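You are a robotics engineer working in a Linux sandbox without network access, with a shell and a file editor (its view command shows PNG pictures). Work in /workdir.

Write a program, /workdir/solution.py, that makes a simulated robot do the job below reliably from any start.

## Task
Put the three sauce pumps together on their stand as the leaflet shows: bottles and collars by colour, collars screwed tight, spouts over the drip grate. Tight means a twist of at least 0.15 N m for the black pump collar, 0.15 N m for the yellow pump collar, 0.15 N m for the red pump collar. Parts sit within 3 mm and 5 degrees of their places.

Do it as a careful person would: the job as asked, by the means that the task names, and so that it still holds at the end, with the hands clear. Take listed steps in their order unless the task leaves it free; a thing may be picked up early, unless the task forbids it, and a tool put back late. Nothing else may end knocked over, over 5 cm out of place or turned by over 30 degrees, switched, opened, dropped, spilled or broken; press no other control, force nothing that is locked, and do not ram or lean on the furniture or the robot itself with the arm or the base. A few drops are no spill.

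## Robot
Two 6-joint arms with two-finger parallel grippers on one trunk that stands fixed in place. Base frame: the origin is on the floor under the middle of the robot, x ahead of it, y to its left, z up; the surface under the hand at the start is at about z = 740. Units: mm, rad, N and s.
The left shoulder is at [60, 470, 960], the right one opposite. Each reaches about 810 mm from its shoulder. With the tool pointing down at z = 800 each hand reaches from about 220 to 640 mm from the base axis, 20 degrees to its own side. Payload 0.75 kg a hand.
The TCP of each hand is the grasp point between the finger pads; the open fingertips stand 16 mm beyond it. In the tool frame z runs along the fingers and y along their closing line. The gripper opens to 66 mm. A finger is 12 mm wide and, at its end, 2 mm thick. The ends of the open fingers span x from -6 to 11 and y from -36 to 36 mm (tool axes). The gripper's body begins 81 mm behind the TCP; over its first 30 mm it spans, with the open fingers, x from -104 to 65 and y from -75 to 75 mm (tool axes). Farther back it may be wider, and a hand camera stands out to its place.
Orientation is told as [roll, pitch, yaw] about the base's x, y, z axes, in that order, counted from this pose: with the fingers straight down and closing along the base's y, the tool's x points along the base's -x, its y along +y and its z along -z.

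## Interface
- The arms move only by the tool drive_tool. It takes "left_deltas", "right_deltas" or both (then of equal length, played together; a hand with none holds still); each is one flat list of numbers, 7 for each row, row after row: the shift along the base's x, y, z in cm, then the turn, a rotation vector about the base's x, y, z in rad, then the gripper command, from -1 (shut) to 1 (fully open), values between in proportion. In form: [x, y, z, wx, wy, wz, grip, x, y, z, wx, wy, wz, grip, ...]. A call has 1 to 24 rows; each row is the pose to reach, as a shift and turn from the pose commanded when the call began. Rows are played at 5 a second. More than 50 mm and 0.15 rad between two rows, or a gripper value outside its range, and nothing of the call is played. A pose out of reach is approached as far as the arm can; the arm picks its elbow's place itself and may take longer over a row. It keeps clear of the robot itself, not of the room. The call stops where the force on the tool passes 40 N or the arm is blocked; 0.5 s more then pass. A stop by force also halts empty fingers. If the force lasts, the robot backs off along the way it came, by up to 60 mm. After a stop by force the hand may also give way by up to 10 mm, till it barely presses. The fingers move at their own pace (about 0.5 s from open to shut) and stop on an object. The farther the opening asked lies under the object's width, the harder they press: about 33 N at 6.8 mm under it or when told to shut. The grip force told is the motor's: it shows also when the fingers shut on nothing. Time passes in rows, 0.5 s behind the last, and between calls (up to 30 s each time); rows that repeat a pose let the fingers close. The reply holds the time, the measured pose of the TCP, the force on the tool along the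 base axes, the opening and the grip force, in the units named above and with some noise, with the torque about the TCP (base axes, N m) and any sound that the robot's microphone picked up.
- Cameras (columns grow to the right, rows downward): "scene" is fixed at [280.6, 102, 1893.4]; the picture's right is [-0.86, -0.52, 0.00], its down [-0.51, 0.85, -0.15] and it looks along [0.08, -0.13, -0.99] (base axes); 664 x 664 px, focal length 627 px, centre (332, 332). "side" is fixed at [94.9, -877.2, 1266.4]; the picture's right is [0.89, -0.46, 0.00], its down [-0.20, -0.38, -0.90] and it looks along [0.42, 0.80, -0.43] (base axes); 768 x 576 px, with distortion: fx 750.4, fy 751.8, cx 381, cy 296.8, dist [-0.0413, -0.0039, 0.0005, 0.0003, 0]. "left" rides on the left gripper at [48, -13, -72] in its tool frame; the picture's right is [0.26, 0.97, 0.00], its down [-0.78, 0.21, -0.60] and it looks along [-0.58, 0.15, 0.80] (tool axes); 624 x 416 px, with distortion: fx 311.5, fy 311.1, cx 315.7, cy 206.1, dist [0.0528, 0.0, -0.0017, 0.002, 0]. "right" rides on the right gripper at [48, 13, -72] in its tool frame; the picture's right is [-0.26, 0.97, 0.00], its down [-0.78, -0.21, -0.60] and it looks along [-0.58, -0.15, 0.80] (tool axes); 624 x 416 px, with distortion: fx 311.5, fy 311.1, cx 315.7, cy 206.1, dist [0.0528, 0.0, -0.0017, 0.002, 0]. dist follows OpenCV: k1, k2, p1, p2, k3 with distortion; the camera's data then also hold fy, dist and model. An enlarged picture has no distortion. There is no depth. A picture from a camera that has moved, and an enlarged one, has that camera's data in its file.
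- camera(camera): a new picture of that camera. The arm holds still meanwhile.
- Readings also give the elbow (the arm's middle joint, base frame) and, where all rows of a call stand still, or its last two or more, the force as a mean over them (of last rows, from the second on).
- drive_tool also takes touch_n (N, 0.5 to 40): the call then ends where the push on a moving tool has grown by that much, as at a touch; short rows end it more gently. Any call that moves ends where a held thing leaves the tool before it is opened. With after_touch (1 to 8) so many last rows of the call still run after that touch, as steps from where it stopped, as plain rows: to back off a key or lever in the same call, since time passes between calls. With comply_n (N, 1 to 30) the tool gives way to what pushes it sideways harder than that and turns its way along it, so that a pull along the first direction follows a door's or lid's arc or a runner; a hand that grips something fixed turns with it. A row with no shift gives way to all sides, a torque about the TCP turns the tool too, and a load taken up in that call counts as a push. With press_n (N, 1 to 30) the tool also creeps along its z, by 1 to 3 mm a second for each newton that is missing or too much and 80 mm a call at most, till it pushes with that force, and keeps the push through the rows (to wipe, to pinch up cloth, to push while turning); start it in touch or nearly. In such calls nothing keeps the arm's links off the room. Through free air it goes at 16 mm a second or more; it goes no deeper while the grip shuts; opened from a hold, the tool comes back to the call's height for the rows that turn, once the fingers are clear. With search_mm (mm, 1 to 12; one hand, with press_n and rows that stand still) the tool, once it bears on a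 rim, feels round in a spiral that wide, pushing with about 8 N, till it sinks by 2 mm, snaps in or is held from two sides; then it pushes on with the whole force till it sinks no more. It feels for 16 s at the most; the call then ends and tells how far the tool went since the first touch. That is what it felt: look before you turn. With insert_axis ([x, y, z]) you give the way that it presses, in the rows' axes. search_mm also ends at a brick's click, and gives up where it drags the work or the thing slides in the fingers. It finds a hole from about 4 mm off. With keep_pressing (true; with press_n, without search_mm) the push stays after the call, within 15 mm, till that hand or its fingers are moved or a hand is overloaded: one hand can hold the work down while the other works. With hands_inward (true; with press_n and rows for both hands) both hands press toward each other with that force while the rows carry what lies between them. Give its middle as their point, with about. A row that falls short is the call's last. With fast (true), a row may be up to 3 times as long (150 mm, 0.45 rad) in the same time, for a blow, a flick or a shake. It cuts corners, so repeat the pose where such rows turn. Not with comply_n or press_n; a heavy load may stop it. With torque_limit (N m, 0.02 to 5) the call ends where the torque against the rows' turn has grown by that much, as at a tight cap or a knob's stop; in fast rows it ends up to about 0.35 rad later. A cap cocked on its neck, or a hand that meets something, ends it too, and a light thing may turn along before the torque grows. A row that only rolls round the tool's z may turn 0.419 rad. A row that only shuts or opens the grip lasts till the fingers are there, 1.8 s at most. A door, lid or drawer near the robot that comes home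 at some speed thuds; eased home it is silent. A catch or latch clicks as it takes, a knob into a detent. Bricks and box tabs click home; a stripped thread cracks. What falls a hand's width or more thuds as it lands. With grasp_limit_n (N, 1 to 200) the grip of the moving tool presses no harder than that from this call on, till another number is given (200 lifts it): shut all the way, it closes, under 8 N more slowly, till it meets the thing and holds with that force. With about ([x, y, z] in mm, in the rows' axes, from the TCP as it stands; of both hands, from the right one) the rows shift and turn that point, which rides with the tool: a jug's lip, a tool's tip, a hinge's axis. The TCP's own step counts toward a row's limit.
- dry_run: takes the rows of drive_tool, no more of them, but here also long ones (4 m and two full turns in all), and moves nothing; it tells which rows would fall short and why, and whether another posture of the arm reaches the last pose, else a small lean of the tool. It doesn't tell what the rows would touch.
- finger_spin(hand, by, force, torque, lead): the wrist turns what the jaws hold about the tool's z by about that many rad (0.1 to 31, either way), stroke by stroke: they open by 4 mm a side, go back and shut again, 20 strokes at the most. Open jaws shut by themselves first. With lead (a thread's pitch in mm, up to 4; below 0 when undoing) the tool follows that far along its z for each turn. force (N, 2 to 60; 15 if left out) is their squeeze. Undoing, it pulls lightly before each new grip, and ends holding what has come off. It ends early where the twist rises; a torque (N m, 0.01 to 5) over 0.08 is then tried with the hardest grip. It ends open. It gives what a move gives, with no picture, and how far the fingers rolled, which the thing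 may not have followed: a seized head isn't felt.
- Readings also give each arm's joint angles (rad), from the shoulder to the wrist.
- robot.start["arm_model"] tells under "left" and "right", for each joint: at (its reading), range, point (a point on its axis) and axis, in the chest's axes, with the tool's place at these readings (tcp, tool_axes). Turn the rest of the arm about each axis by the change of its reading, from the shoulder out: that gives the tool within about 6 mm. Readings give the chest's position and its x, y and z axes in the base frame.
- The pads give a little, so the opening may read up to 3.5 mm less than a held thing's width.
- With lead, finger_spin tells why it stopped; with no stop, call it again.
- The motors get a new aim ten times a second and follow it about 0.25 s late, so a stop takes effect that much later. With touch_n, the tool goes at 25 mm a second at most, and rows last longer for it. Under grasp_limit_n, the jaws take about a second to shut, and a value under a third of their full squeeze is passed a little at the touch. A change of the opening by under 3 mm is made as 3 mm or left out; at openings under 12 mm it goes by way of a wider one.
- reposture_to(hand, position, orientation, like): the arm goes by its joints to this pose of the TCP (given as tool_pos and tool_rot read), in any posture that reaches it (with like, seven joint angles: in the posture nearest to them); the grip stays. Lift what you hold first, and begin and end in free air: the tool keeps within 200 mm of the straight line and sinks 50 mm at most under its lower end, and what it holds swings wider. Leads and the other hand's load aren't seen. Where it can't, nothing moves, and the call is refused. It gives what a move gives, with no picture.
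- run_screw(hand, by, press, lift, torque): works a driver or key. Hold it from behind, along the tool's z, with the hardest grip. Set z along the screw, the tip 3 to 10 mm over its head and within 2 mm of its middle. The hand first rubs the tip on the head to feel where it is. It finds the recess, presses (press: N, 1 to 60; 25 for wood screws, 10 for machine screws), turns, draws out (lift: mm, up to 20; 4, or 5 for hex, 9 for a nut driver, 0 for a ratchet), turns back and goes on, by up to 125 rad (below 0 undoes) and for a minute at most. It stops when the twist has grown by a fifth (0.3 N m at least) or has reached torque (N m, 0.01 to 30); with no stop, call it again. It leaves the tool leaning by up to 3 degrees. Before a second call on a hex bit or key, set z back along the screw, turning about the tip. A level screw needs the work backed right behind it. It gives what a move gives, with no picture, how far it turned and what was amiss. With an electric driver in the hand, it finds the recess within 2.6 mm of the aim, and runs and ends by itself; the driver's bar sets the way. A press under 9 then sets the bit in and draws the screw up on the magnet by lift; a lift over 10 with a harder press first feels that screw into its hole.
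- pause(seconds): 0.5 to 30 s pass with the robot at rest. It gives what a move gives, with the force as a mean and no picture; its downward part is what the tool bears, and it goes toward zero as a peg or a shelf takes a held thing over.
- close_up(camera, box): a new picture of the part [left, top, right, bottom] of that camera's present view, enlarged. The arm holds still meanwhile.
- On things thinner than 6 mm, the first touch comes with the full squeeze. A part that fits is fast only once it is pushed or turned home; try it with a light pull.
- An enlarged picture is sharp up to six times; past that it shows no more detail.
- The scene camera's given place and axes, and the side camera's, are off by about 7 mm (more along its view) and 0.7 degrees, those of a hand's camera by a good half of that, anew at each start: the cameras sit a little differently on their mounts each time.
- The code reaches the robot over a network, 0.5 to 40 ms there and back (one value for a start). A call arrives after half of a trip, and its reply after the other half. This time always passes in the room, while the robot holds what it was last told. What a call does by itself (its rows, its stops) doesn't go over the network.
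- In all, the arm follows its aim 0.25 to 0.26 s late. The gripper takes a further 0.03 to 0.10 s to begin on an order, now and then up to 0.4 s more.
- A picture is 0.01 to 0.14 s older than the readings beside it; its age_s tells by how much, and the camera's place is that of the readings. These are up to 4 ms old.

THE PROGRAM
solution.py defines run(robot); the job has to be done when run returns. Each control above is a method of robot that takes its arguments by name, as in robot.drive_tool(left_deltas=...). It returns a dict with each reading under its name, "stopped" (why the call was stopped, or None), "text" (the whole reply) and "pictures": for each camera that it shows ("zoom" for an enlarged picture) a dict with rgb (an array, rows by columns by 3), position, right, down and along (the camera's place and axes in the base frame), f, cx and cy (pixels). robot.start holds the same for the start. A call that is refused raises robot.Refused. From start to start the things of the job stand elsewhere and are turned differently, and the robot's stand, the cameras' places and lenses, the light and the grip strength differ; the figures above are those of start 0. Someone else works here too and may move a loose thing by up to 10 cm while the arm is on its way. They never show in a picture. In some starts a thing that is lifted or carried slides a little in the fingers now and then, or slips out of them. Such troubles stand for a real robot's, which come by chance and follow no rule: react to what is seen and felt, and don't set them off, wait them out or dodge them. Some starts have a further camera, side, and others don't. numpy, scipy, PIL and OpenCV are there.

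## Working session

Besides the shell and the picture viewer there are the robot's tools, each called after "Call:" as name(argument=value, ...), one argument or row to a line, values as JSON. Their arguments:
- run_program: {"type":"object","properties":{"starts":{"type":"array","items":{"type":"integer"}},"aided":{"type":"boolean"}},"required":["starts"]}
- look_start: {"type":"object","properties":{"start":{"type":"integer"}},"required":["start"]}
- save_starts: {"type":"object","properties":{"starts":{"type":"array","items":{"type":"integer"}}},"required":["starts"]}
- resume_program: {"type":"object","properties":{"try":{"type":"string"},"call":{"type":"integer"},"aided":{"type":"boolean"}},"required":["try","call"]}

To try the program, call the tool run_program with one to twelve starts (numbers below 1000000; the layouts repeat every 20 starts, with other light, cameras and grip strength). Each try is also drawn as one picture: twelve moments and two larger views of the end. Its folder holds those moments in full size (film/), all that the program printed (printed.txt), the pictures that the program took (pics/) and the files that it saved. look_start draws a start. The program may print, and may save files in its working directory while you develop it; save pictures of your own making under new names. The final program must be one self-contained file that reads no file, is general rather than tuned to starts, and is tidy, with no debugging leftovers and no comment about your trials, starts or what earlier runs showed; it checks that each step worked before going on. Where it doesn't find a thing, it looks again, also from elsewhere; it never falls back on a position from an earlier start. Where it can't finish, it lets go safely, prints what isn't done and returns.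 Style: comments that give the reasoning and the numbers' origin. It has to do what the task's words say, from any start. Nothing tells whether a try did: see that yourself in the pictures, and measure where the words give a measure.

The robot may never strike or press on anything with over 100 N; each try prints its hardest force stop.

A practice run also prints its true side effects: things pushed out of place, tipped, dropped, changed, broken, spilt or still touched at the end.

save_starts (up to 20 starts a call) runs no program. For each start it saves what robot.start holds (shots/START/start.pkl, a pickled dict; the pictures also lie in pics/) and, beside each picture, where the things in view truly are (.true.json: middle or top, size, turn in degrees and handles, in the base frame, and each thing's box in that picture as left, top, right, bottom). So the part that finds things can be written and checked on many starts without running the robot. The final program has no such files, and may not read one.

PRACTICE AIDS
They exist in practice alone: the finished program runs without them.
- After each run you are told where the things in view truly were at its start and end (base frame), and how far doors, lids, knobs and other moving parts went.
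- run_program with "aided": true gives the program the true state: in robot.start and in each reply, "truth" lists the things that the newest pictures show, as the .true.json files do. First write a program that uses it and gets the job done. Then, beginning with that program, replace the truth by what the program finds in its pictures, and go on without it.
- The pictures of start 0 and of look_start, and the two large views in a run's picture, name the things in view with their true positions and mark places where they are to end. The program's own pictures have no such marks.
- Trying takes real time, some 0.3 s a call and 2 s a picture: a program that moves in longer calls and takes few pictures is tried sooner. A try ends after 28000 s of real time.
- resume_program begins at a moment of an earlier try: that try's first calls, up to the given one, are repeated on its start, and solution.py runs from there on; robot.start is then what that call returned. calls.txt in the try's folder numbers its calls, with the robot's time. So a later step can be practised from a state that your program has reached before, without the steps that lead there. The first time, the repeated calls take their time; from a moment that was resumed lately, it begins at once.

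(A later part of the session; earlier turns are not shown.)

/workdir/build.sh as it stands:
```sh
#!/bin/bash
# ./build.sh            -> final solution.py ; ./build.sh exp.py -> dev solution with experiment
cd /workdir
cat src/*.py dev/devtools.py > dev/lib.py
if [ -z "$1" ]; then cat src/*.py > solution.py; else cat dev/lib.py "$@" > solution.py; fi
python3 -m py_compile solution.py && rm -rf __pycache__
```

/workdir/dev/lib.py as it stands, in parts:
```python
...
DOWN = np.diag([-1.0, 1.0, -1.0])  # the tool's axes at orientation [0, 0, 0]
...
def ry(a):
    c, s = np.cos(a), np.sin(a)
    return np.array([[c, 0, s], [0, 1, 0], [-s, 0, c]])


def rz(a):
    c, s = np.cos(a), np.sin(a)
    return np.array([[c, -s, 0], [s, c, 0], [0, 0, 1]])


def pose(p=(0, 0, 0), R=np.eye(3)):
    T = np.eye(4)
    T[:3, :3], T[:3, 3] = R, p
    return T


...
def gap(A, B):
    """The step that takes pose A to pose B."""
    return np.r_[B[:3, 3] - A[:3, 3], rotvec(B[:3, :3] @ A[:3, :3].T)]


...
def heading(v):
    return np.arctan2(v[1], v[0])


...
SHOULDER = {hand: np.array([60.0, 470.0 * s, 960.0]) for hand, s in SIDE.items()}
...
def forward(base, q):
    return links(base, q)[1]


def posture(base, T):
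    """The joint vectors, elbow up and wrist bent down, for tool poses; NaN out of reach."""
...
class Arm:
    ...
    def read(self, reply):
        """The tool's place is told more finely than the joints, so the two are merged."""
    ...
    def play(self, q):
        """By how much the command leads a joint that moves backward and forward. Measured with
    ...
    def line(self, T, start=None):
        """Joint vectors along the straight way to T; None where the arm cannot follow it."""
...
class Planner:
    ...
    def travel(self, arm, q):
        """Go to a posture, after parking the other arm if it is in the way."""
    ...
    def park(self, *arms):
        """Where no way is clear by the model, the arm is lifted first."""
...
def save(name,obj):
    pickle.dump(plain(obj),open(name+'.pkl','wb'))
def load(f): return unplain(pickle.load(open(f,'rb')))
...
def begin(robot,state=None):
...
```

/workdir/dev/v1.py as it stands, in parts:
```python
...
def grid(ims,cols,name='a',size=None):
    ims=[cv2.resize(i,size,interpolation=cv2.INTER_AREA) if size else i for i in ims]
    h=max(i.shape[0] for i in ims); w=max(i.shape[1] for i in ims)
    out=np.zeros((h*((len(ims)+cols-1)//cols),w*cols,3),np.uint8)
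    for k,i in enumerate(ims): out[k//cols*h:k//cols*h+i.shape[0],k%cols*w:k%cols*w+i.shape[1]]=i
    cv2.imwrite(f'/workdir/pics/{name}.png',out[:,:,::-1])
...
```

```bash
cd /workdir; grep -vE "register|    lower|  base|CHECKPOINT (above|in)" runs/024_start5/log.txt | sed -E 's/TRUE \[.*\(([^()]*)\)\]$/TRUE \1/' | cut -c1-190 | sed -n 1,175p
```

```text
[142 t193 c2] plans [('left', 1.25)]
[145 t203 c3] examine black bottle 1 [0.13 0.12 0.46 0.48 0.48 0.13 0.13] [-26.58 -30.15  -3.93  -1.6  -29.7  175.16]
[145 t203 c3] take black bottle left cost 0.69 tool [663.52 331.75 823.88] [ 0.21 -0.35 -0.91] grasp [ 0.   -3.27 77.66] 66.0
[147 t208 c3] examine black bottle 1 [0.22 0.47] [-0.36 -1.21  0.12  0.21  0.54  0.9 ]
[147 t208 c3]   both [-0.17 -0.83 -0.15  0.43  0.37  1.35]
[153 t214 c3]   miss [ 2.63  0.07  9.25 -0.   -0.    0.  ]
[154 t216 c3]   width 54.1 of 55.0
[156 t222 c4] observer 3.2086132600919988
[160 t234 c5]   locate black bottle [0.61 0.69] [-0.95 -1.47  2.72 -0.4  -1.12  0.77]
[160 t234 c6] sight black bottle to seat [  4.04   2.82 -37.44   0.01   0.64  -1.76] TRUE [-81.9, 24.3, 95.0], 1.0, 0
[165 t236 c6]   locate black bottle [0.59 0.65] [-0.02 -0.02 -0.01 -0.04 -0.01 -0.01]
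[165 t236 c6] sight black bottle to seat [  0.14  -0.78 -35.03  -0.04  -0.2   -0.05] TRUE [-86.2, 29.1, 92.0], -1.0, 0
[170 t241 c6]   hover [ 1.14 -0.45  1.83  0.26 -0.21 -0.27]
[175 t244 c6]   locate black bottle [0.58 0.53] [-0.27 -0.2   0.02 -0.1   0.15 -0.1 ]
[175 t244 c6] sight black bottle to seat [-0.11 -0.38  0.1   0.05  0.22  0.04] TRUE [-85.2, 29.1, 57.0], -1.0, 0
[175 t244 c6]   depth 28.100632839201467 wanted 28
[179 t246 c7]   locate black bottle [0.46 0.63] [ 0.51 -0.29 -0.2  -0.65 -0.5  -0.87]
[179 t246 c7] check black bottle 0.630381729614422 [ 0.51 -0.29 -0.2  -0.65 -0.5  -0.87] TRUE [-85.2, 29.1, 57.0], -1.0, 0
[179 t246 c7] CHECKPOINT bottle-black 179
[179 t246 c7] plans [('left', 0.25)]
[181 t252 c7] examine yellow bottle 1 [0.55 0.5  0.52] [-0.9  -0.22 -1.68 -0.42  0.38  0.3 ]
[181 t252 c7] take yellow bottle left cost 0.23 tool [615.19 219.58 825.31] [ 0.34  0.03 -0.94] grasp [ 0.   -1.54 78.08] 66.0
[183 t257 c8] examine yellow bottle 1 [0.5  0.46] [ 1.84  0.52  1.08 -0.01  0.24  0.01]
[183 t257 c8]   both [ 1.54  0.19  0.65 -0.12  0.33 -0.52]
[189 t264 c8]   miss [-1.4  -0.63  1.16 -0.   -0.   -0.01]
[190 t265 c8]   width 0.0 of 55.0
[190 t265 c8] TROUBLE the fingers shut to 0.0 mm on the yellow bottle, not to 55.0
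[205 t271 c12] survey stand:0.77 rack:0.84 board:0.49 yellow bottle:0.37 red bottle:0.54 black collar:0.81 yellow collar:0.85 red collar:0.84 barrel:0.62 barrel:0.59 barrel:0.52 head:0.41 he
[205 t271 c12] plans [('left', 0.52)]
[208 t285 c13] examine yellow bottle 1 [0.54 0.48 0.47 0.47] [-3.31 -1.11 -0.86 -1.02  0.79 -1.05]
[208 t285 c13] take yellow bottle left cost 0.46 tool [678.77 234.27 817.55] [ 0.33 -0.37 -0.87] grasp [ 3.27  0.   77.66] 66.0
[210 t290 c13] examine yellow bottle 1 [0.47 0.44] [ 2.35 -4.45  1.96  0.03  0.13  0.48]
[210 t290 c13]   both [ 2.33 -4.39  1.77  0.03  0.18  0.83]
[216 t298 c13]   miss [ 1.48 -0.58  9.4   0.    0.01  0.  ]
[217 t299 c13]   width 54.1 of 55.0
[219 t305 c14] observer 3.018861766145555
[222 t310 c14]   locate yellow bottle [0.59 0.61] [-5.22 -0.89  1.16  0.09  0.33  0.31]
[222 t310 c14] sight yellow bottle to seat [  4.42  -2.35 -40.53  -2.25  -0.56  -0.82] TRUE [-0.8, 26.0, 98.0], 91.0, 3
[227 t313 c15]   locate yellow bottle [0.56 0.6 ] [ 0.01  0.06  0.01  0.06 -0.04 -0.2 ]
[227 t313 c15] sight yellow bottle to seat [ -0.57   0.63 -28.64  -0.08   0.1    0.1 ] TRUE [-0.1, 30.1, 86.0], 90.0, 0
[232 t318 c15]   hover [ 0.26 -0.89  1.48 -0.03 -0.08  0.11]
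[236 t320 c15]   locate yellow bottle [0.58 0.55] [ 0.03 -0.17  0.01 -0.11 -0.06 -0.09]
[236 t320 c15] sight yellow bottle to seat [-0.55  0.25 -0.04  0.42  0.06 -0.31] TRUE [-0.1, 30.1, 57.0], 90.0, 0
[236 t320 c15]   depth 27.967687314954333 wanted 28
[240 t322 c15]   locate yellow bottle [0.42 0.66] [ 0.46 -1.01 -0.13 -0.77 -0.05 -0.25]
[240 t322 c15] check yellow bottle 0.6596904078699364 [ 0.46 -1.01 -0.13 -0.77 -0.05 -0.25] TRUE [-0.1, 30.1, 57.0], 90.0, 0
[240 t322 c15] CHECKPOINT bottle-yellow 240
[240 t322 c15] plans [('left', 0.71)]
[242 t328 c16] examine red bottle 1 [0.57 0.53 0.53 0.5  0.5  0.53 0.53] [-0.07 -1.36 -0.65 -0.29  0.26  0.13]
[242 t328 c16] take red bottle left cost 0.71 tool [565.65 387.21 822.17] [-0.    0.64 -0.77] grasp [ 7.96  0.   74.37] 66.0
[245 t336 c17] examine red bottle 1 [0.57 0.51] [-1.77  1.65 -1.6  -0.07  0.04  0.78]
[245 t336 c17]   both [-1.61  1.78 -1.56 -0.   -0.    0.89]
[249 t341 c17]   miss [-0.56 -0.33 -0.77  0.    0.    0.01]
[250 t342 c17]   width 54.1 of 55.0
[252 t349 c17] observer 2.9877908933277713
[255 t352 c18]   locate red bottle [0.68 0.57] [ 0.84  0.1   0.21 -0.91 -0.07 -0.6 ]
[255 t352 c18] sight red bottle to seat [ -3.09   7.11 -43.79   1.52   0.45   2.17] TRUE [89.8, 34.3, 103.0], 269.0, 1
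[260 t355 c18]   locate red bottle [0.71 0.69] [-0.35  0.23 -0.12  0.15  0.29  0.1 ]
[260 t355 c18] sight red bottle to seat [ -0.44   1.67 -24.55  -0.14  -0.28  -0.34] TRUE [86.0, 31.1, 84.0], 271.0, 1
[265 t360 c18]   hover [-2.04  5.58 -2.37  1.87  0.7  -0.09]
[270 t362 c19]   locate red bottle [0.74 0.57] [-0.34  0.29  0.19  0.16  0.19 -0.11]
[270 t362 c19] sight red bottle to seat [ -4.55   8.93 -25.61   0.81   0.75   0.51] TRUE [91.7, 35.5, 85.0], 270.0, 1
[270 t362 c19]   depth 2.4281674969997766 wanted 28
[276 t367 c19]   locate red bottle [0.71 0.44] [ 0.41 -0.42 -0.18 -0.29 -0.23  0.06]
[276 t367 c19] sight red bottle to seat [ -1.37   1.11 -31.48   0.79   0.62   0.23] TRUE [84.0, 31.9, 92.0], 271.0, 1
[281 t373 c19]   hover [-1.19  3.61  2.6   1.44  0.48  0.15]
[286 t375 c19]   locate red bottle [0.7  0.59] [-0.73  1.46  0.28  1.14  0.53  0.33]
[286 t375 c19] sight red bottle to seat [ -1.88   5.07 -25.56  -0.06   0.03  -0.46] TRUE [88.9, 33.3, 85.0], 271.0, 1
[286 t375 c19]   depth 2.4403426012570435 wanted 28
[292 t380 c20]   locate red bottle [0.71 0.5 ] [-1.31 -0.11  0.4  -0.21  0.9  -0.22]
[292 t380 c20] sight red bottle to seat [ -0.2    3.74 -25.6    0.63  -0.68   0.46] TRUE [86.0, 32.1, 85.0], 270.0, 1
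[297 t386 c20]   hover [ 0.76 -1.08  7.96 -0.54  0.05  0.14]
[301 t387 c20]   locate red bottle [0.67 0.49] [ 0.02  0.12  0.29 -0.02 -0.03  0.6 ]
[301 t387 c20] sight red bottle to seat [-0.39  0.58  1.66 -0.23  0.12 -0.26] TRUE [85.0, 31.0, 57.0], 270.0, 0
[301 t387 c20]   depth 29.663965677950046 wanted 28
[305 t391 c20]   locate red bottle [0.62 0.44] [ 0.31 -0.01 -1.53  0.24  0.13 -0.42]
[305 t391 c21] check red bottle 0.620455123471438 [ 0.31 -0.01 -1.53  0.24  0.13 -0.42] TRUE [85.1, 30.0, 57.0], 270.0, 0
[305 t391 c21] CHECKPOINT bottle-red 305
[305 t391 c21] plans [('right', 1.39), None, ('right', 1.96)]
[307 t396 c22] examine barrel 0 [0.5  0.5  0.52 0.53] [ -1.01  -0.88  -0.34  29.12 -81.9   -0.77]
[307 t396 c22] take barrel right cost 1.27 tool [ 623.69 -449.62  770.71] [-0.05  0.14 -0.99] grasp [ 0.   11.67 76.03] 40.0
[310 t405 c22] examine barrel 0 [0.58] [0.61 0.25 1.86 1.68 1.74 1.29]
[310 t405 c22]   both [0.56 0.39 1.6  1.29 2.12 1.32]
[312 t408 c22]   miss [-0.05  0.17 -0.01 -0.01 -0.   -0.01]
[313 t409 c22]   width 18.6 of 20.0
[318 t428 c23] observer 2.51832303327068
[321 t433 c24]   locate barrel [0.74 0.36] [ 5.02  1.53  0.9   1.23 -4.03  0.06]
[321 t433 c24] sight barrel to seat [  -0.11   -0.13 -108.27   -0.1     3.3    -0.64] TRUE [-86.0, 26.1, 170.0], 187.0, 2
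[326 t435 c24]   locate barrel [0.73 0.36] [ 0.02 -0.04  0.03  0.18  0.02 -0.  ]
[326 t435 c24] sight barrel to seat [  2.89   1.58 -92.58   0.04  -0.16   0.07] TRUE [-85.0, 26.1, 154.0], 186.0, 2
[331 t440 c24]   hover [0.21 0.04 1.96 0.07 0.04 0.06]
[340 t445 c24]   locate barrel [0.47 0.73] [ 1.19 -2.45 -0.83 -2.62  0.14 -0.01]
[340 t445 c25] sight barrel to seat [ -1.64   5.02 -19.58   2.61   0.51   0.17] TRUE [-86.2, 28.1, 84.0], 186.0, 2
[340 t445 c25]   depth 70.42185956113815 wanted 66
[344 t448 c25]   locate barrel [0.36 0.81] [-0.16 -3.25 -0.33 -1.57  0.01  0.01]
[344 t448 c25] check barrel 0.8106480440811883 [-0.16 -3.25 -0.33 -1.57  0.01  0.01] TRUE [-85.1, 27.1, 64.0], 182.0, 0
[344 t448 c25] CHECKPOINT barrel-black 344
[344 t448 c25] plans [None, ('right', 1.83)]
[346 t455 c26] examine barrel 0 [0.47 0.48 0.47 0.45 0.47 0.28] [  1.72  -1.26   0.22  25.74 -84.8    7.88]
[346 t455 c26] take barrel right cost 1.81 tool [ 659.17 -365.14  764.24] [ 0.14  0.12 -0.98] grasp [-2.03 11.5  76.03] 40.0
[348 t458 c26] examine barrel 0 [0.59] [-0.66 -0.95  0.78 -0.13  0.76  0.85]
[348 t458 c26]   both [-0.87 -0.76  0.37 -0.31  1.02  0.79]
[354 t463 c26]   miss [-0.31 -0.3   3.    0.    0.    0.  ]
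[355 t464 c26]   width 18.9 of 20.0
[357 t471 c27] observer 2.341674859320259
[360 t473 c27]   locate barrel [0.75 0.34] [ 3.09  0.82  0.3   0.3  -2.42  0.05]
[360 t473 c27] sight barrel to seat [   0.97   -1.53 -105.99    0.37    1.52   -0.15] TRUE [-1.9, 26.9, 168.0], 85.0, 0
[365 t476 c27]   locate barrel [0.65 0.47] [-0.09 -0.06 -0.83  0.03  0.48 -0.  ]
[365 t476 c28] sight barrel to seat [  3.08   0.18 -92.7    0.13  -0.55  -0.01] TRUE [0.1, 27.1, 156.0], 85.0, 2
[370 t480 c28]   hover [0.23 1.69 3.85 0.5  0.16 0.2 ]
[377 t484 c28]   locate barrel [0.35 0.55] [-0.76 -1.67 -1.68 -0.81  2.04  0.03]
[377 t484 c28] sight barrel to seat [  2.54   1.26 -23.06   0.51  -1.91  -0.18] TRUE [-0.9, 27.0, 86.0], 85.0, 1
[377 t484 c28]   depth 66.94210353211236 wanted 66
[381 t487 c28]   locate barrel [0.54 0.73] [ 0.72 -2.28 -0.16 -1.13 -0.62 -0.01]
[381 t487 c28] check barrel 0.7306023132394038 [ 0.72 -2.28 -0.16 -1.13 -0.62 -0.01] TRUE [0.0, 28.1, 64.0], 104.0, 0
[381 t487 c28] CHECKPOINT barrel-yellow 381
[381 t487 c28] plans [None]
[383 t493 c29] examine barrel 0 [0.52 0.51 0.3  0.52] [-3.9   2.01  6.63 84.43 23.34  0.4 ]
[385 t496 c30] examine barrel 0 [0.52] [-0.2   0.17 -2.61 84.87 20.82 -0.85]
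[385 t496 c33] take barrel right cost 1.77 tool [ 673.97 -251.03  765.39] [ 0.49  0.13 -0.86] grasp [ 0.   10.96 71.98] 40.0
[388 t509 c34] examine barrel 0 [0.5] [ 0.09 -2.08  0.16 -0.88 -0.13  0.25]
[388 t509 c34]   both [ 0.22 -1.28  2.33 -2.41  1.28  0.17]
[394 t516 c34]   miss [-0.88  0.04  0.21 -0.01  0.01  0.  ]
[395 t517 c34]   width 18.6 of 20.0
[405 t537 c35] examine barrel 0 [0.56] [-3.22 -2.84  0.9   0.61  0.11  0.18]
[405 t537 c35] take barrel right cost 1.01 tool [ 508.72 -553.36  764.04] [ 0.18  0.21 -0.96] grasp [ 0.   11.49 78.05] 40.0
[408 t544 c35] examine barrel 0 [0.51] [ 0.06  0.05 -0.69  0.09  0.45  0.08]
[408 t544 c35]   both [ 0.11  0.07 -0.33  0.26  0.54  0.04]
[410 t547 c35]   miss [-0.32 -0.29 -0.66 -0.   -0.   -0.  ]
[411 t548 c35]   width 18.9 of 20.0
[414 t557 c35] observer 2.3498614183442013
[417 t560 c36]   locate barrel [0.77 0.82] [-1.38  0.27 -1.39  0.53  0.46 -0.  ]
[417 t560 c36] sight barrel to seat [  -3.11   -2.44 -104.56   -0.06   -0.34   -0.37] TRUE [80.9, 32.7, 168.0], -61.0, 1
[422 t562 c36]   locate barrel [0.77 0.65] [-0.43  0.42 -0.42 -0.02  0.36 -0.  ]
[422 t562 c36] sight barrel to seat [  1.65   1.73 -86.53   0.46  -0.94   0.07] TRUE [86.2, 29.1, 149.0], -61.0, 1
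[427 t568 c36]   hover [ 0.54  0.72  4.96  0.23  0.13 -0.05]
[434 t571 c37]   locate barrel [0.8  0.37] [ 2.56 -1.19  1.45 -0.32 -1.16 -0.  ]
[434 t571 c37] sight barrel to seat [ -1.66   1.77 -18.46   0.06   1.2    0.22] TRUE [85.2, 29.0, 83.0], -62.0, 1
[434 t571 c37]   depth 71.54691369480747 wanted 66
[438 t574 c37]   locate barrel [0.79 0.62] [-2.56 -1.06  0.04 -0.58  1.91  0.01]
[438 t574 c37] check barrel 0.7910305866812314 [-2.56 -1.06  0.04 -0.58  1.91  0.01] TRUE [84.1, 29.9, 64.0], -55.0, 0
[438 t574 c37] CHECKPOINT barrel-red 438
[438 t574 c38] plans [('right', 0.49), None, ('right', 0.67)]
[440 t579 c39] examine spring 1 [0.63 0.56 0.56] [-5.15  0.75 -0.95  3.71  7.48 -1.2 ]
[440 t579 c39] take spring right cost 0.43 tool [ 452.96 -260.92  776.28] [ 0.08 -0.49 -0.87] grasp [-4.45 -0.78 28.33] 32.0
[442 t584 c39] examine spring 1 [0.61 0.53] [-0.94  1.77 -0.95 -0.01  0.02  1.64]
[442 t584 c39]   both [-0.9   1.36 -1.21 -0.02  0.02  1.49]
[448 t590 c39]   miss [ 0.11  1.06  2.66  0.   -0.   -0.  ]
[449 t590 c39]   width 10.6 of 12.0
[454 t606 c40] observer 3.045256572111176
[457 t612 c40]   locate spring [0.49 0.43] [ 0.92 -0.24  0.76 -2.51 -0.56 -0.03]
[457 t612 c40] sight spring to seat [  1.15  -2.02 -55.28   2.14   0.46   0.3 ] TRUE [-88.1, 26.9, 140.0], 196.0, 0
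[462 t615 c41]   locate spring [0.52 0.52] [-0.41 -0.21 -0.1  -2.28  2.03  0.01]
[462 t615 c41] sight spring to seat [  1.76  -1.32 -35.78   1.99  -2.09  -0.18] TRUE [-86.0, 26.1, 122.0], 197.0, 3
[467 t620 c41]   hover [ 1.53 -1.2  -3.81 -0.45  0.02 -0.18]
[472 t622 c41]   locate spring [0.47 0.47] [-0.48 -0.27  0.32  1.95 -0.24 -0.  ]
[472 t622 c41] sight spring to seat [ -0.02  -4.65 -36.14  -2.65   0.75  -0.17] TRUE [-89.1, 26.9, 122.0], 197.0, 5
[472 t622 c41]   depth -1.142552508152562 wanted 5
[478 t628 c41]   locate spring [0.53 0.44] [-0.49  0.6  -0.56  3.99  0.06 -0.07]
[478 t628 c41] sight spring to seat [  2.32   1.54 -37.47  -4.18   0.    -0.18] TRUE [-82.0, 26.3, 124.0], 197.0, 3
[483 t632 c42]   hover [ 0.59  0.24  3.1   0.18 -0.12 -0.01]
[486 t632 c42]   locate spring [0.53 0.63] [ 0.19 -0.63 -0.12 -0.83 -1.69 -0.05]
[486 t632 c42] sight spring to seat [ -0.9   -2.19 -30.69  -0.71   2.48  -0.1 ] TRUE [-89.2, 28.8, 117.0], 197.0, 2
[486 t632 c42]   depth 4.298194346366245 wanted 5
[490 t636 c42]   locate spring [0. 0.] [0. 0. 0. 0. 0. 0.]
[490 t636 c42] check spring 0.0 [0. 0. 0. 0. 0. 0.] TRUE [-85.1, 27.1, 89.0], 210.0, 0
[490 t636 c42] CHECKPOINT spring-black 490
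[490 t636 c43] plans [('right', 0.63), ('right', 0.3)]
[492 t641 c44] examine spring 1 [0.63 0.56 0.54] [-0.58 -0.8  -0.51 -3.51  0.79 -0.53]
[492 t641 c44] take spring right cost 0.2 tool [ 344.71 -133.75  769.08] [ 0.17 -0.   -0.98] grasp [-0.   -0.2  29.16] 32.0
[494 t645 c44] examine spring 1 [0.61 0.54] [-0.45  0.91 -0.46 -0.01 -0.01  0.38]
[494 t645 c44]   both [-0.35  0.74 -0.69 -0.   -0.03  0.58]
[500 t651 c44]   miss [ 0.44 -0.34  3.52 -0.01 -0.    0.  ]
[501 t652 c44]   width 10.6 of 12.0
[503 t657 c45] observer 2.993602366878346
```

View /workdir/runs/024_start5/film.png

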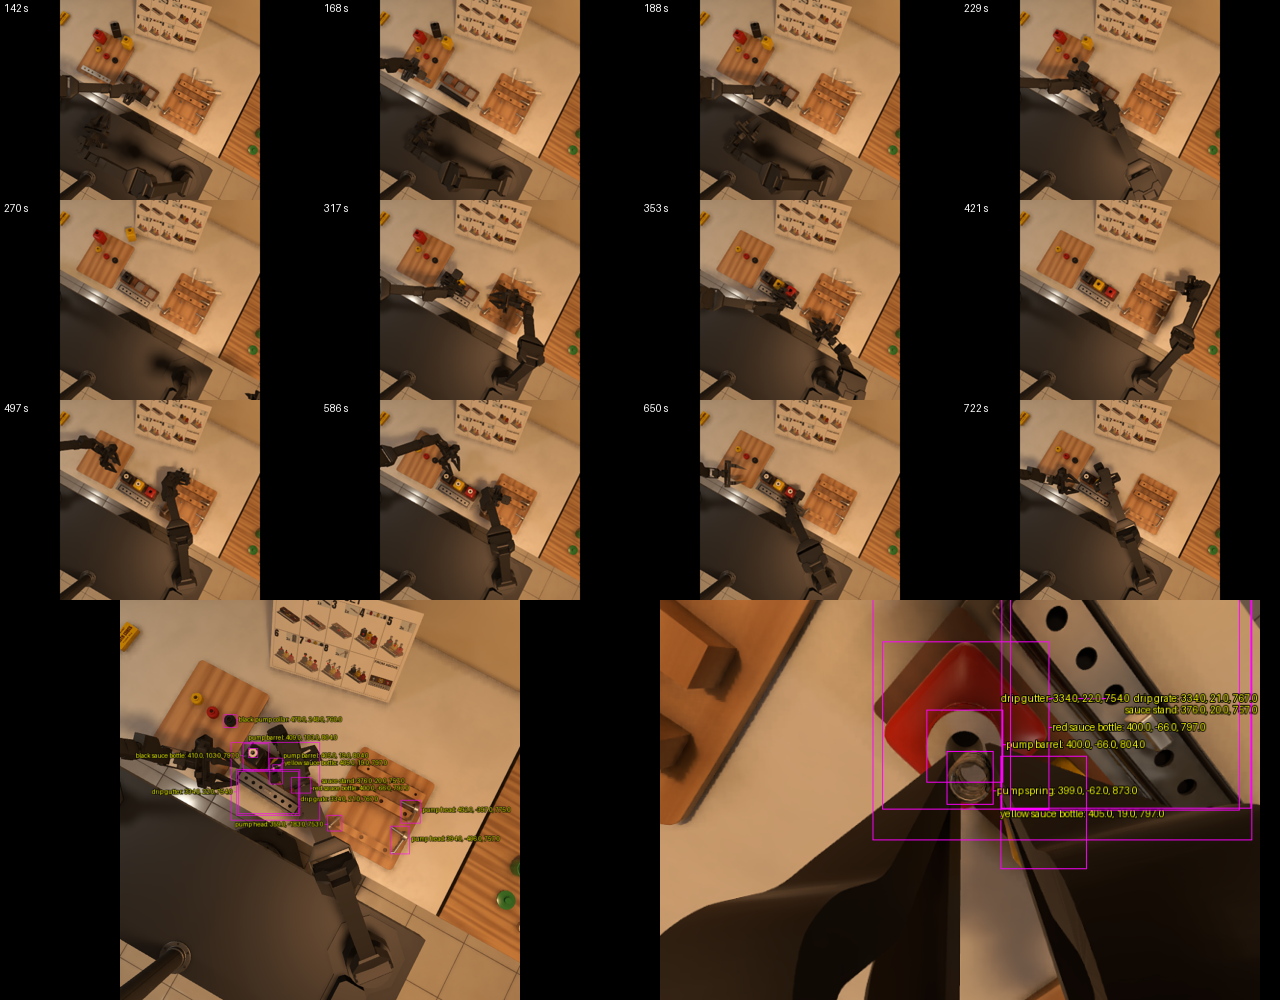

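```bash
cd /workdir
grep -vE "register|  base|CHECKPOINT (above|in)" runs/024_start5/log.txt | sed -E 's/TRUE \[.*\(([^()]*)\)\]$/TRUE \1/' | cut -c1-150 | awk -F'[][ ]' '$2>=503' | grep -E "hover|depth|TROUBLE|check|plans|take|CHECK|lower" | head -70; cat dev/e7.py; head -5 runs/024_start5/calls.txt | cut -c1-300
```

```text
[516 t668 c46]   hover [ 0.88  1.3   8.18 -0.07 -0.12 -0.26]
[517 t669 c46]     lower [-2.97 -3.8  -1.35 -1.8   1.12 -0.05] lead [-0.01 -0.01 -2.02] 1
[518 t670 c46]     lower [-1.48 -2.63 -0.74 -1.19  0.78  0.06] lead [ 0.12 -0.07 -1.8 ] 0
[520 t670 c46]   depth 6.598809629880634 wanted 10
[524 t673 c46] check spring 0.0 [ 0.  0.  0.  0.  0. -0.] TRUE [-85.1, 27.1, 89.0], 210.0, 0
[524 t673 c46] CHECKPOINT spring-yellow 524
[524 t673 c47] plans [('right', 0.53)]
[526 t678 c47] take spring right cost 0.01 tool [ 513.51 -186.16  777.  ] [ 0.  0. -1.] grasp [-1.29  1.53 29.  ] 32.0
[550 t704 c49]   hover [ 0.2  -1.16 -2.53  0.    0.1  -0.03]
[551 t704 c49]     lower [-0.12 -2.43 -6.36 -0.55  0.53 -0.14] lead [-0.04 -0.6   0.5 ] 0
[552 t705 c49]     lower [-0.37 -2.56 -5.26 -0.59  0.66  0.18] lead [-0.2  -2.04 -2.63] 0
[553 t706 c49]     lower [-0.24 -0.93 -4.95 -0.28  0.59  0.12] lead [-0.23 -1.89 -3.44] 1
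[554 t706 c49]     lower [-0.15 -0.99 -4.94 -0.44  0.38  0.09] lead [-0.26 -2.55 -3.72] 2
[556 t706 c50]   depth 2.9888914944137923 wanted 8
[567 t717 c50]   hover [-1.2   0.03  0.86 -0.05  0.1   0.04]
[568 t717 c50]     lower [-0.94  0.37 -1.54 -0.17  0.16  0.04] lead [-2.87  1.25 -1.1 ] 0
[569 t718 c50]     lower [-0.83  0.57 -1.23 -0.18  0.17  0.04] lead [-3.47  1.8  -2.25] 1
[570 t719 c50]     lower [-0.87  0.43 -1.24 -0.25  0.21 -0.01] lead [-4.11  2.18 -2.26] 2
[572 t719 c50]   depth 0.6488286654805506 wanted 5
[574 t722 c50] TROUBLE the right arm is at the end of its reach
[574 t722 c50] TROUBLE the right arm is at the end of its reach
[574 t722 c50] CHECKPOINT trouble 574
def run(robot):
    robot=Rec(robot); log=open('log.txt','w')
    arms={h:Arm(robot,h) for h in SIDE}
    for h,a in arms.items(): a.reposture(parked(h))
    def nudge(a,step,n=1):
        rows=[]
        for i in range(1,n+1): rows+=[*(step[:3]/10*i/n),*(step[3:]*i/n),0.]
        cmd=posture_near(a.hand,nudged(forward(a.hand,a.motors+a.lag),step),a.motors)
        a.played(robot.drive_tool(**{a.hand+'_deltas':[float(v) for v in rows]}),cmd)
    for h in SIDE:
      a=arms[h]; s=SIDE[h]
      for p,tilt,az,yaw in (((390,s*20,900),0,0,0.3),((400,-s*60,900),.6,0.2,0),((420,0,940),.9,-.7,np.pi),((420,0,950),1.4,.4,0),((480,s*350,920),0.2,1,0)):
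        p=np.array(p,float); r=heading(p-SHOULDER[h]); T=pose(p,rz(r+s*az)@ry(-tilt)@rz(yaw)@DOWN)
        qs=[q for q in postures(h,T) if workable(q)]
        if not qs: print('no',p,file=log); continue
        q=min(qs,key=lambda q:abs(q[3]))
        side=np.cross(Z,unit((p-SHOULDER[h])*[1,1,0]))
        for rep in range(2):
            a.reposture(posture_near(h,shifted(T,Z*45+side*20),q)) if rep==0 else a.straight(shifted(T,Z*30+side*14))
            a.straight(shifted(T,Z*12+side*7))
            out=[]
            Rl=np.column_stack([np.cross(side,Z),side,Z])
            for f in (.6,.7,.9,1,1):
                m=gap(a.tool,T); out.append(-m[:3]@Rl); nudge(a,m*np.r_[[f]*3,[.5*f]*3])
            m=gap(a.tool,T); out.append(-m[:3]@Rl)
            pl=[]
            for k in range(3):
                nudge(a,np.r_[0,0,-3.,0,0,0]); pl.append(-gap(a.tool,T)[:3]@Rl)
            f=lambda L:' '.join('(%.1f %.1f %.1f)'%tuple(v) for v in L)
            print(h[0],tilt,f(out),'rot%.0f'%(1000*norm(m[3:])),'|',f(pl),file=log,flush=True)
      a.reposture(parked(h))
1 5.4 s drive_tool
2 6.5 s drive_tool
3 6.5 s close_up
4 6.5 s close_up
5 12.1 s drive_tool
```

```bash
cd /workdir; cat > dev/e8.py <<'E'
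def run(robot):
    job,e=begin(robot,'/workdir/runs/024_start5/state/0438_barrel-red.pkl'); A=job.arms; pl=job.planner
    pl.park(A['left']); a=A['right']; rng=np.random.default_rng(0); rec=[]
    for p,tilt,yaw in (((400,-60,930),0.0,0.8),((400,20,940),0.7,0),((420,100,960),1.3,0)):
        p=np.array(p,float); r=heading(p-SHOULDER['right']); T=pose(p,rz(r)@ry(-tilt)@rz(yaw)@DOWN)
        pl.travel(a,posture(a.base,T)); q0=a.motors.copy(); cmd=a.motors+a.lag
        def go(c,n,tag):
            nonlocal cmd
            path=list(np.linspace(cmd,c,n+1)[1:]) if tag!='hold' else [c]*n
            start=forward(0,cmd); steps=[gap(start,forward(0,q)) for q in path]
            before=a.motors.copy()
            r=a.robot.drive_tool(right_deltas=[float(v) for s in steps for v in (*s[:3]/10,*s[3:],0.)]); a.read(r)
            rec.append(dict(tag=tag,n=n,c0=cmd,c=c,q0=before,q=a.motors.copy(),F=np.r_[r['right_wrist_force'],r['right_torque']],p=p,t=r['t'])); cmd=c; a.lag=cmd-a.motors
        for k in range(6): go(cmd,1+2*(k%2),'hold')
        back,ahead=a.play(a.q)
        for k in range(70):
            s=rng.choice([-1,0,1],6); want=rng.uniform(0,0.008,6)*s+0.3*(q0-a.motors)*(s!=0)
            c=a.motors+np.where(s==0,(back+ahead)/2,want+np.where(want>0,ahead,back))
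            go(c,[1,1,2,4][k%4],'step')
            if k%10==9:
                go(cmd,1,'hold'); go(cmd,3,'hold')
    save('rec',rec)
E
./build.sh dev/e8.py
```

```text
(no output)
```

Call:
resume_program(
  try="runs/024_start5",
  call=438,
  aided=true,
)

```text
start 5: the program ran to its end; ended at 846 s after 276 calls; force stops 0; side effects: none; picture: runs/025_start5/film.png
truly, at the start (base frame, mm): sauce stand middle [497.0, -22.0, 757.0], turned -91.0 degrees; black sauce bottle middle [651.0, 333.0, 795.0], turned -136.0 degrees; pump barrel middle [605.0, -419.0, 758.0], turned 22.0 degrees; pump spring middle [336.0, -131.0, 751.0], turned 105.0 degrees; pump head middle [494.0, -397.0, 775.0], turned -168.0 degrees; yellow sauce bottle middle [609.0, 223.0, 799.0], turned 4.0 degrees; pump barrel middle [644.0, -335.0, 749.0], turned -2.0 degrees; pump spring middle [502.0, -185.0, 759.0], turned 91.0 degrees; pump head middle [397.0, -405.0, 757.0], turned -82.0 degrees; red sauce bottle middle [558.0, 398.0, 799.0], turned -89.0 degrees; pump barrel middle [641.0, -255.0, 753.0], turned 103.0 degrees; pump spring middle [444.0, -262.0, 759.0], turned -35.0 degrees; pump head middle [362.0, -183.0, 753.0], turned -116.0 degrees; drip gutter middle [404.0, 311.0, 756.0], turned -89.0 degrees; drip grate middle [337.0, 311.0, 758.0], turned -89.0 degrees; black pump collar middle [478.0, 248.0, 760.0], turned -176.0 degrees
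truly, at the end (base frame, mm): sauce stand middle [376.0, 20.0, 757.0], turned -94.0 degrees; black sauce bottle middle [410.0, 104.0, 797.0], turned -93.0 degrees; pump barrel middle [409.0, 103.0, 804.0], turned 88.0 degrees; pump spring middle [336.0, -131.0, 751.0], turned 105.0 degrees; pump head middle [492.0, -397.0, 775.0], turned -168.0 degrees; yellow sauce bottle middle [405.0, 18.0, 797.0], turned -3.0 degrees; pump barrel middle [404.0, 18.0, 804.0], turned 10.0 degrees; pump spring middle [500.0, -185.0, 759.0], turned 91.0 degrees; pump head middle [395.0, -405.0, 757.0], turned -82.0 degrees; red sauce bottle middle [399.0, -67.0, 797.0], turned 177.0 degrees; pump barrel middle [400.0, -66.0, 804.0], turned -149.0 degrees; pump spring middle [442.0, -262.0, 759.0], turned -35.0 degrees; pump head middle [360.0, -183.0, 753.0], turned -117.0 degrees; drip gutter middle [333.0, 22.0, 754.0], turned -94.0 degrees; drip grate middle [334.0, 21.0, 767.0], turned -94.0 degrees; black pump collar middle [478.0, 248.0, 760.0], turned -176.0 degrees
```

```bash
cd /workdir; python3 -c "import matplotlib; print(matplotlib.__version__)"; cat > dev/an30.py <<'E'
from v1 import *
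rec=load('runs/025_start5/rec.pkl')
ims=[]
for p in (-60,20,100):
    R=[r for r in rec if r['p'][1]==p]
    for j in range(6):
        im=np.full((300,300,3),255,np.uint8)
        # x: command - old reading ; y: command - new reading
        sc=2.2 if j==1 else 5 if j==2 else 8; cx=220 if j==1 else 190 if j==2 else 150; cy=300-cx
        cv2.line(im,(0,cy),(300,cy),(200,200,200)); cv2.line(im,(cx,0),(cx,300),(200,200,200))
        for k in range(-100,100,10): cv2.line(im,(int(cx+k*sc),cy-3),(int(cx+k*sc),cy+3),(0,0,0)); cv2.line(im,(cx-3,int(cy-k*sc)),(cx+3,int(cy-k*sc)),(0,0,0))
        for r in R:
            x=(r['c']-r['q0'])[j]*1000; y=(r['c']-r['q'])[j]*1000
            cv2.circle(im,(int(cx+x*sc),int(cy-y*sc)),2,(255,0,0) if r['tag']=='hold' else {1:(0,0,255),2:(0,160,0),4:(0,0,0)}[r['n']],-1)
        ims.append(im)
grid(ims,6)
for r in rec:
    if r['tag']=='hold': print(r['n'],((r['q']-r['q0'])*1000).round(1),((r['c']-r['q'])*1000).round(0),r['F'][:3]) if r['p'][1]==20 else 0
E
python3 dev/an30.py
```

```text
1 [ 0.2 -0.6  1.9  1.6 -3.4 -2.8] [  1. -53.   2.   7.  -4. -10.] [-3.  -4.8 -1.5]
3 [ 0.  -0.1 -0.1  0.   0.2 -0. ] [  1. -53.   2.   7.  -4. -10.] [1.5 2.  0.9]
1 [-0.   0.1  0.1 -0.  -0.2  0. ] [  1. -53.   2.   7.  -4. -10.] [2.  1.3 0.4]
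3 [ 0.1 -0.3  0.9 -0.5 -0.6  0.7] [  1. -53.   1.   7.  -3. -10.] [1.6 2.2 0.7]
1 [0. 0. 0. 0. 0. 0.] [  1. -53.   1.   7.  -3. -10.] [2.7 1.3 1.1]
3 [-0.   0.1  0.1 -0.  -0.2  0. ] [  1. -53.   1.   7.  -3. -10.] [1.6 2.1 0.1]
1 [-2.3 -0.7  1.  -2.   2.9  8.9] [ -2. -26.   1.   7.   3. -12.] [2.8 1.8 0.4]
3 [ 0.1  0.   0.6 -2.5 -0.4  2. ] [ -2. -26.  -0.   9.   4. -14.] [2.1 2.6 0.1]
1 [ 0.1 -0.2  0.5 -0.5  0.   0.5] [  1. -24.  -1.  13.  -3. -22.] [-0.1  0.8 -0.8]
3 [ 0.4  0.4 -0.3 -1.2  0.8  1.2] [  0. -25.  -0.  15.  -4. -23.] [ 0.5 -0.1  0.3]
1 [-0.9 -1.8 -0.4  1.2  0.1 -2.6] [  1. -57.   1.  -3.  -2.  -2.] [ 5.9  9.1 -5.2]
3 [ 0.5 -2.1  2.  -0.8 -1.4  1.7] [  1. -55.  -1.  -2.  -1.  -4.] [ 6.1  9.7 -4.9]
1 [-0.1  0.2 -0.3 -0.5  0.2  0.3] [ -4.  -9.  -7.   6.   3. -13.] [-5.9 -8.3  1. ]
3 [-0.3  0.7 -1.2  0.2  1.2 -0.4] [ -3. -10.  -6.   6.   2. -13.] [-5.7 -7.8  0.3]
1 [-1.4 -3.   5.5  4.6 -7.9 -5.6] [ -3. -50.  -7.   4.   5. -11.] [ 9.7 14.4 -2.7]
3 [ 0.3 -1.   0.7 -0.5  0.3  2.1] [ -4. -49.  -8.   5.   5. -13.] [ 9.3 15.  -1.8]
1 [ 0.3 -0.4 -0.4 -0.1  0.7  0.2] [  4. -51.  -0.  -3.  -6.  -5.] [ 4.8  5.3 -5. ]
3 [ 0.4 -0.1 -0.8 -0.1  0.7  0.4] [  4. -50.   0.  -3.  -6.  -6.] [ 4.   5.5 -5.6]
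1 [ 0.  -1.2 -1.1  1.5  0.6 -2.2] [ -1. -53. -13.   6.   2. -17.] [ 0.7  0.  -7.7]
3 [ 0.1 -0.9 -0.2  0.3 -0.5 -0.9] [ -1. -53. -12.   6.   2. -16.] [ 0.6  0.5 -7.1]Traceback (most recent call last):
  File "<string>", line 1, in <module>
    import matplotlib; print(matplotlib.__version__)
    ^^^^^^^^^^^^^^^^^
ModuleNotFoundError: No module named 'matplotlib'
```

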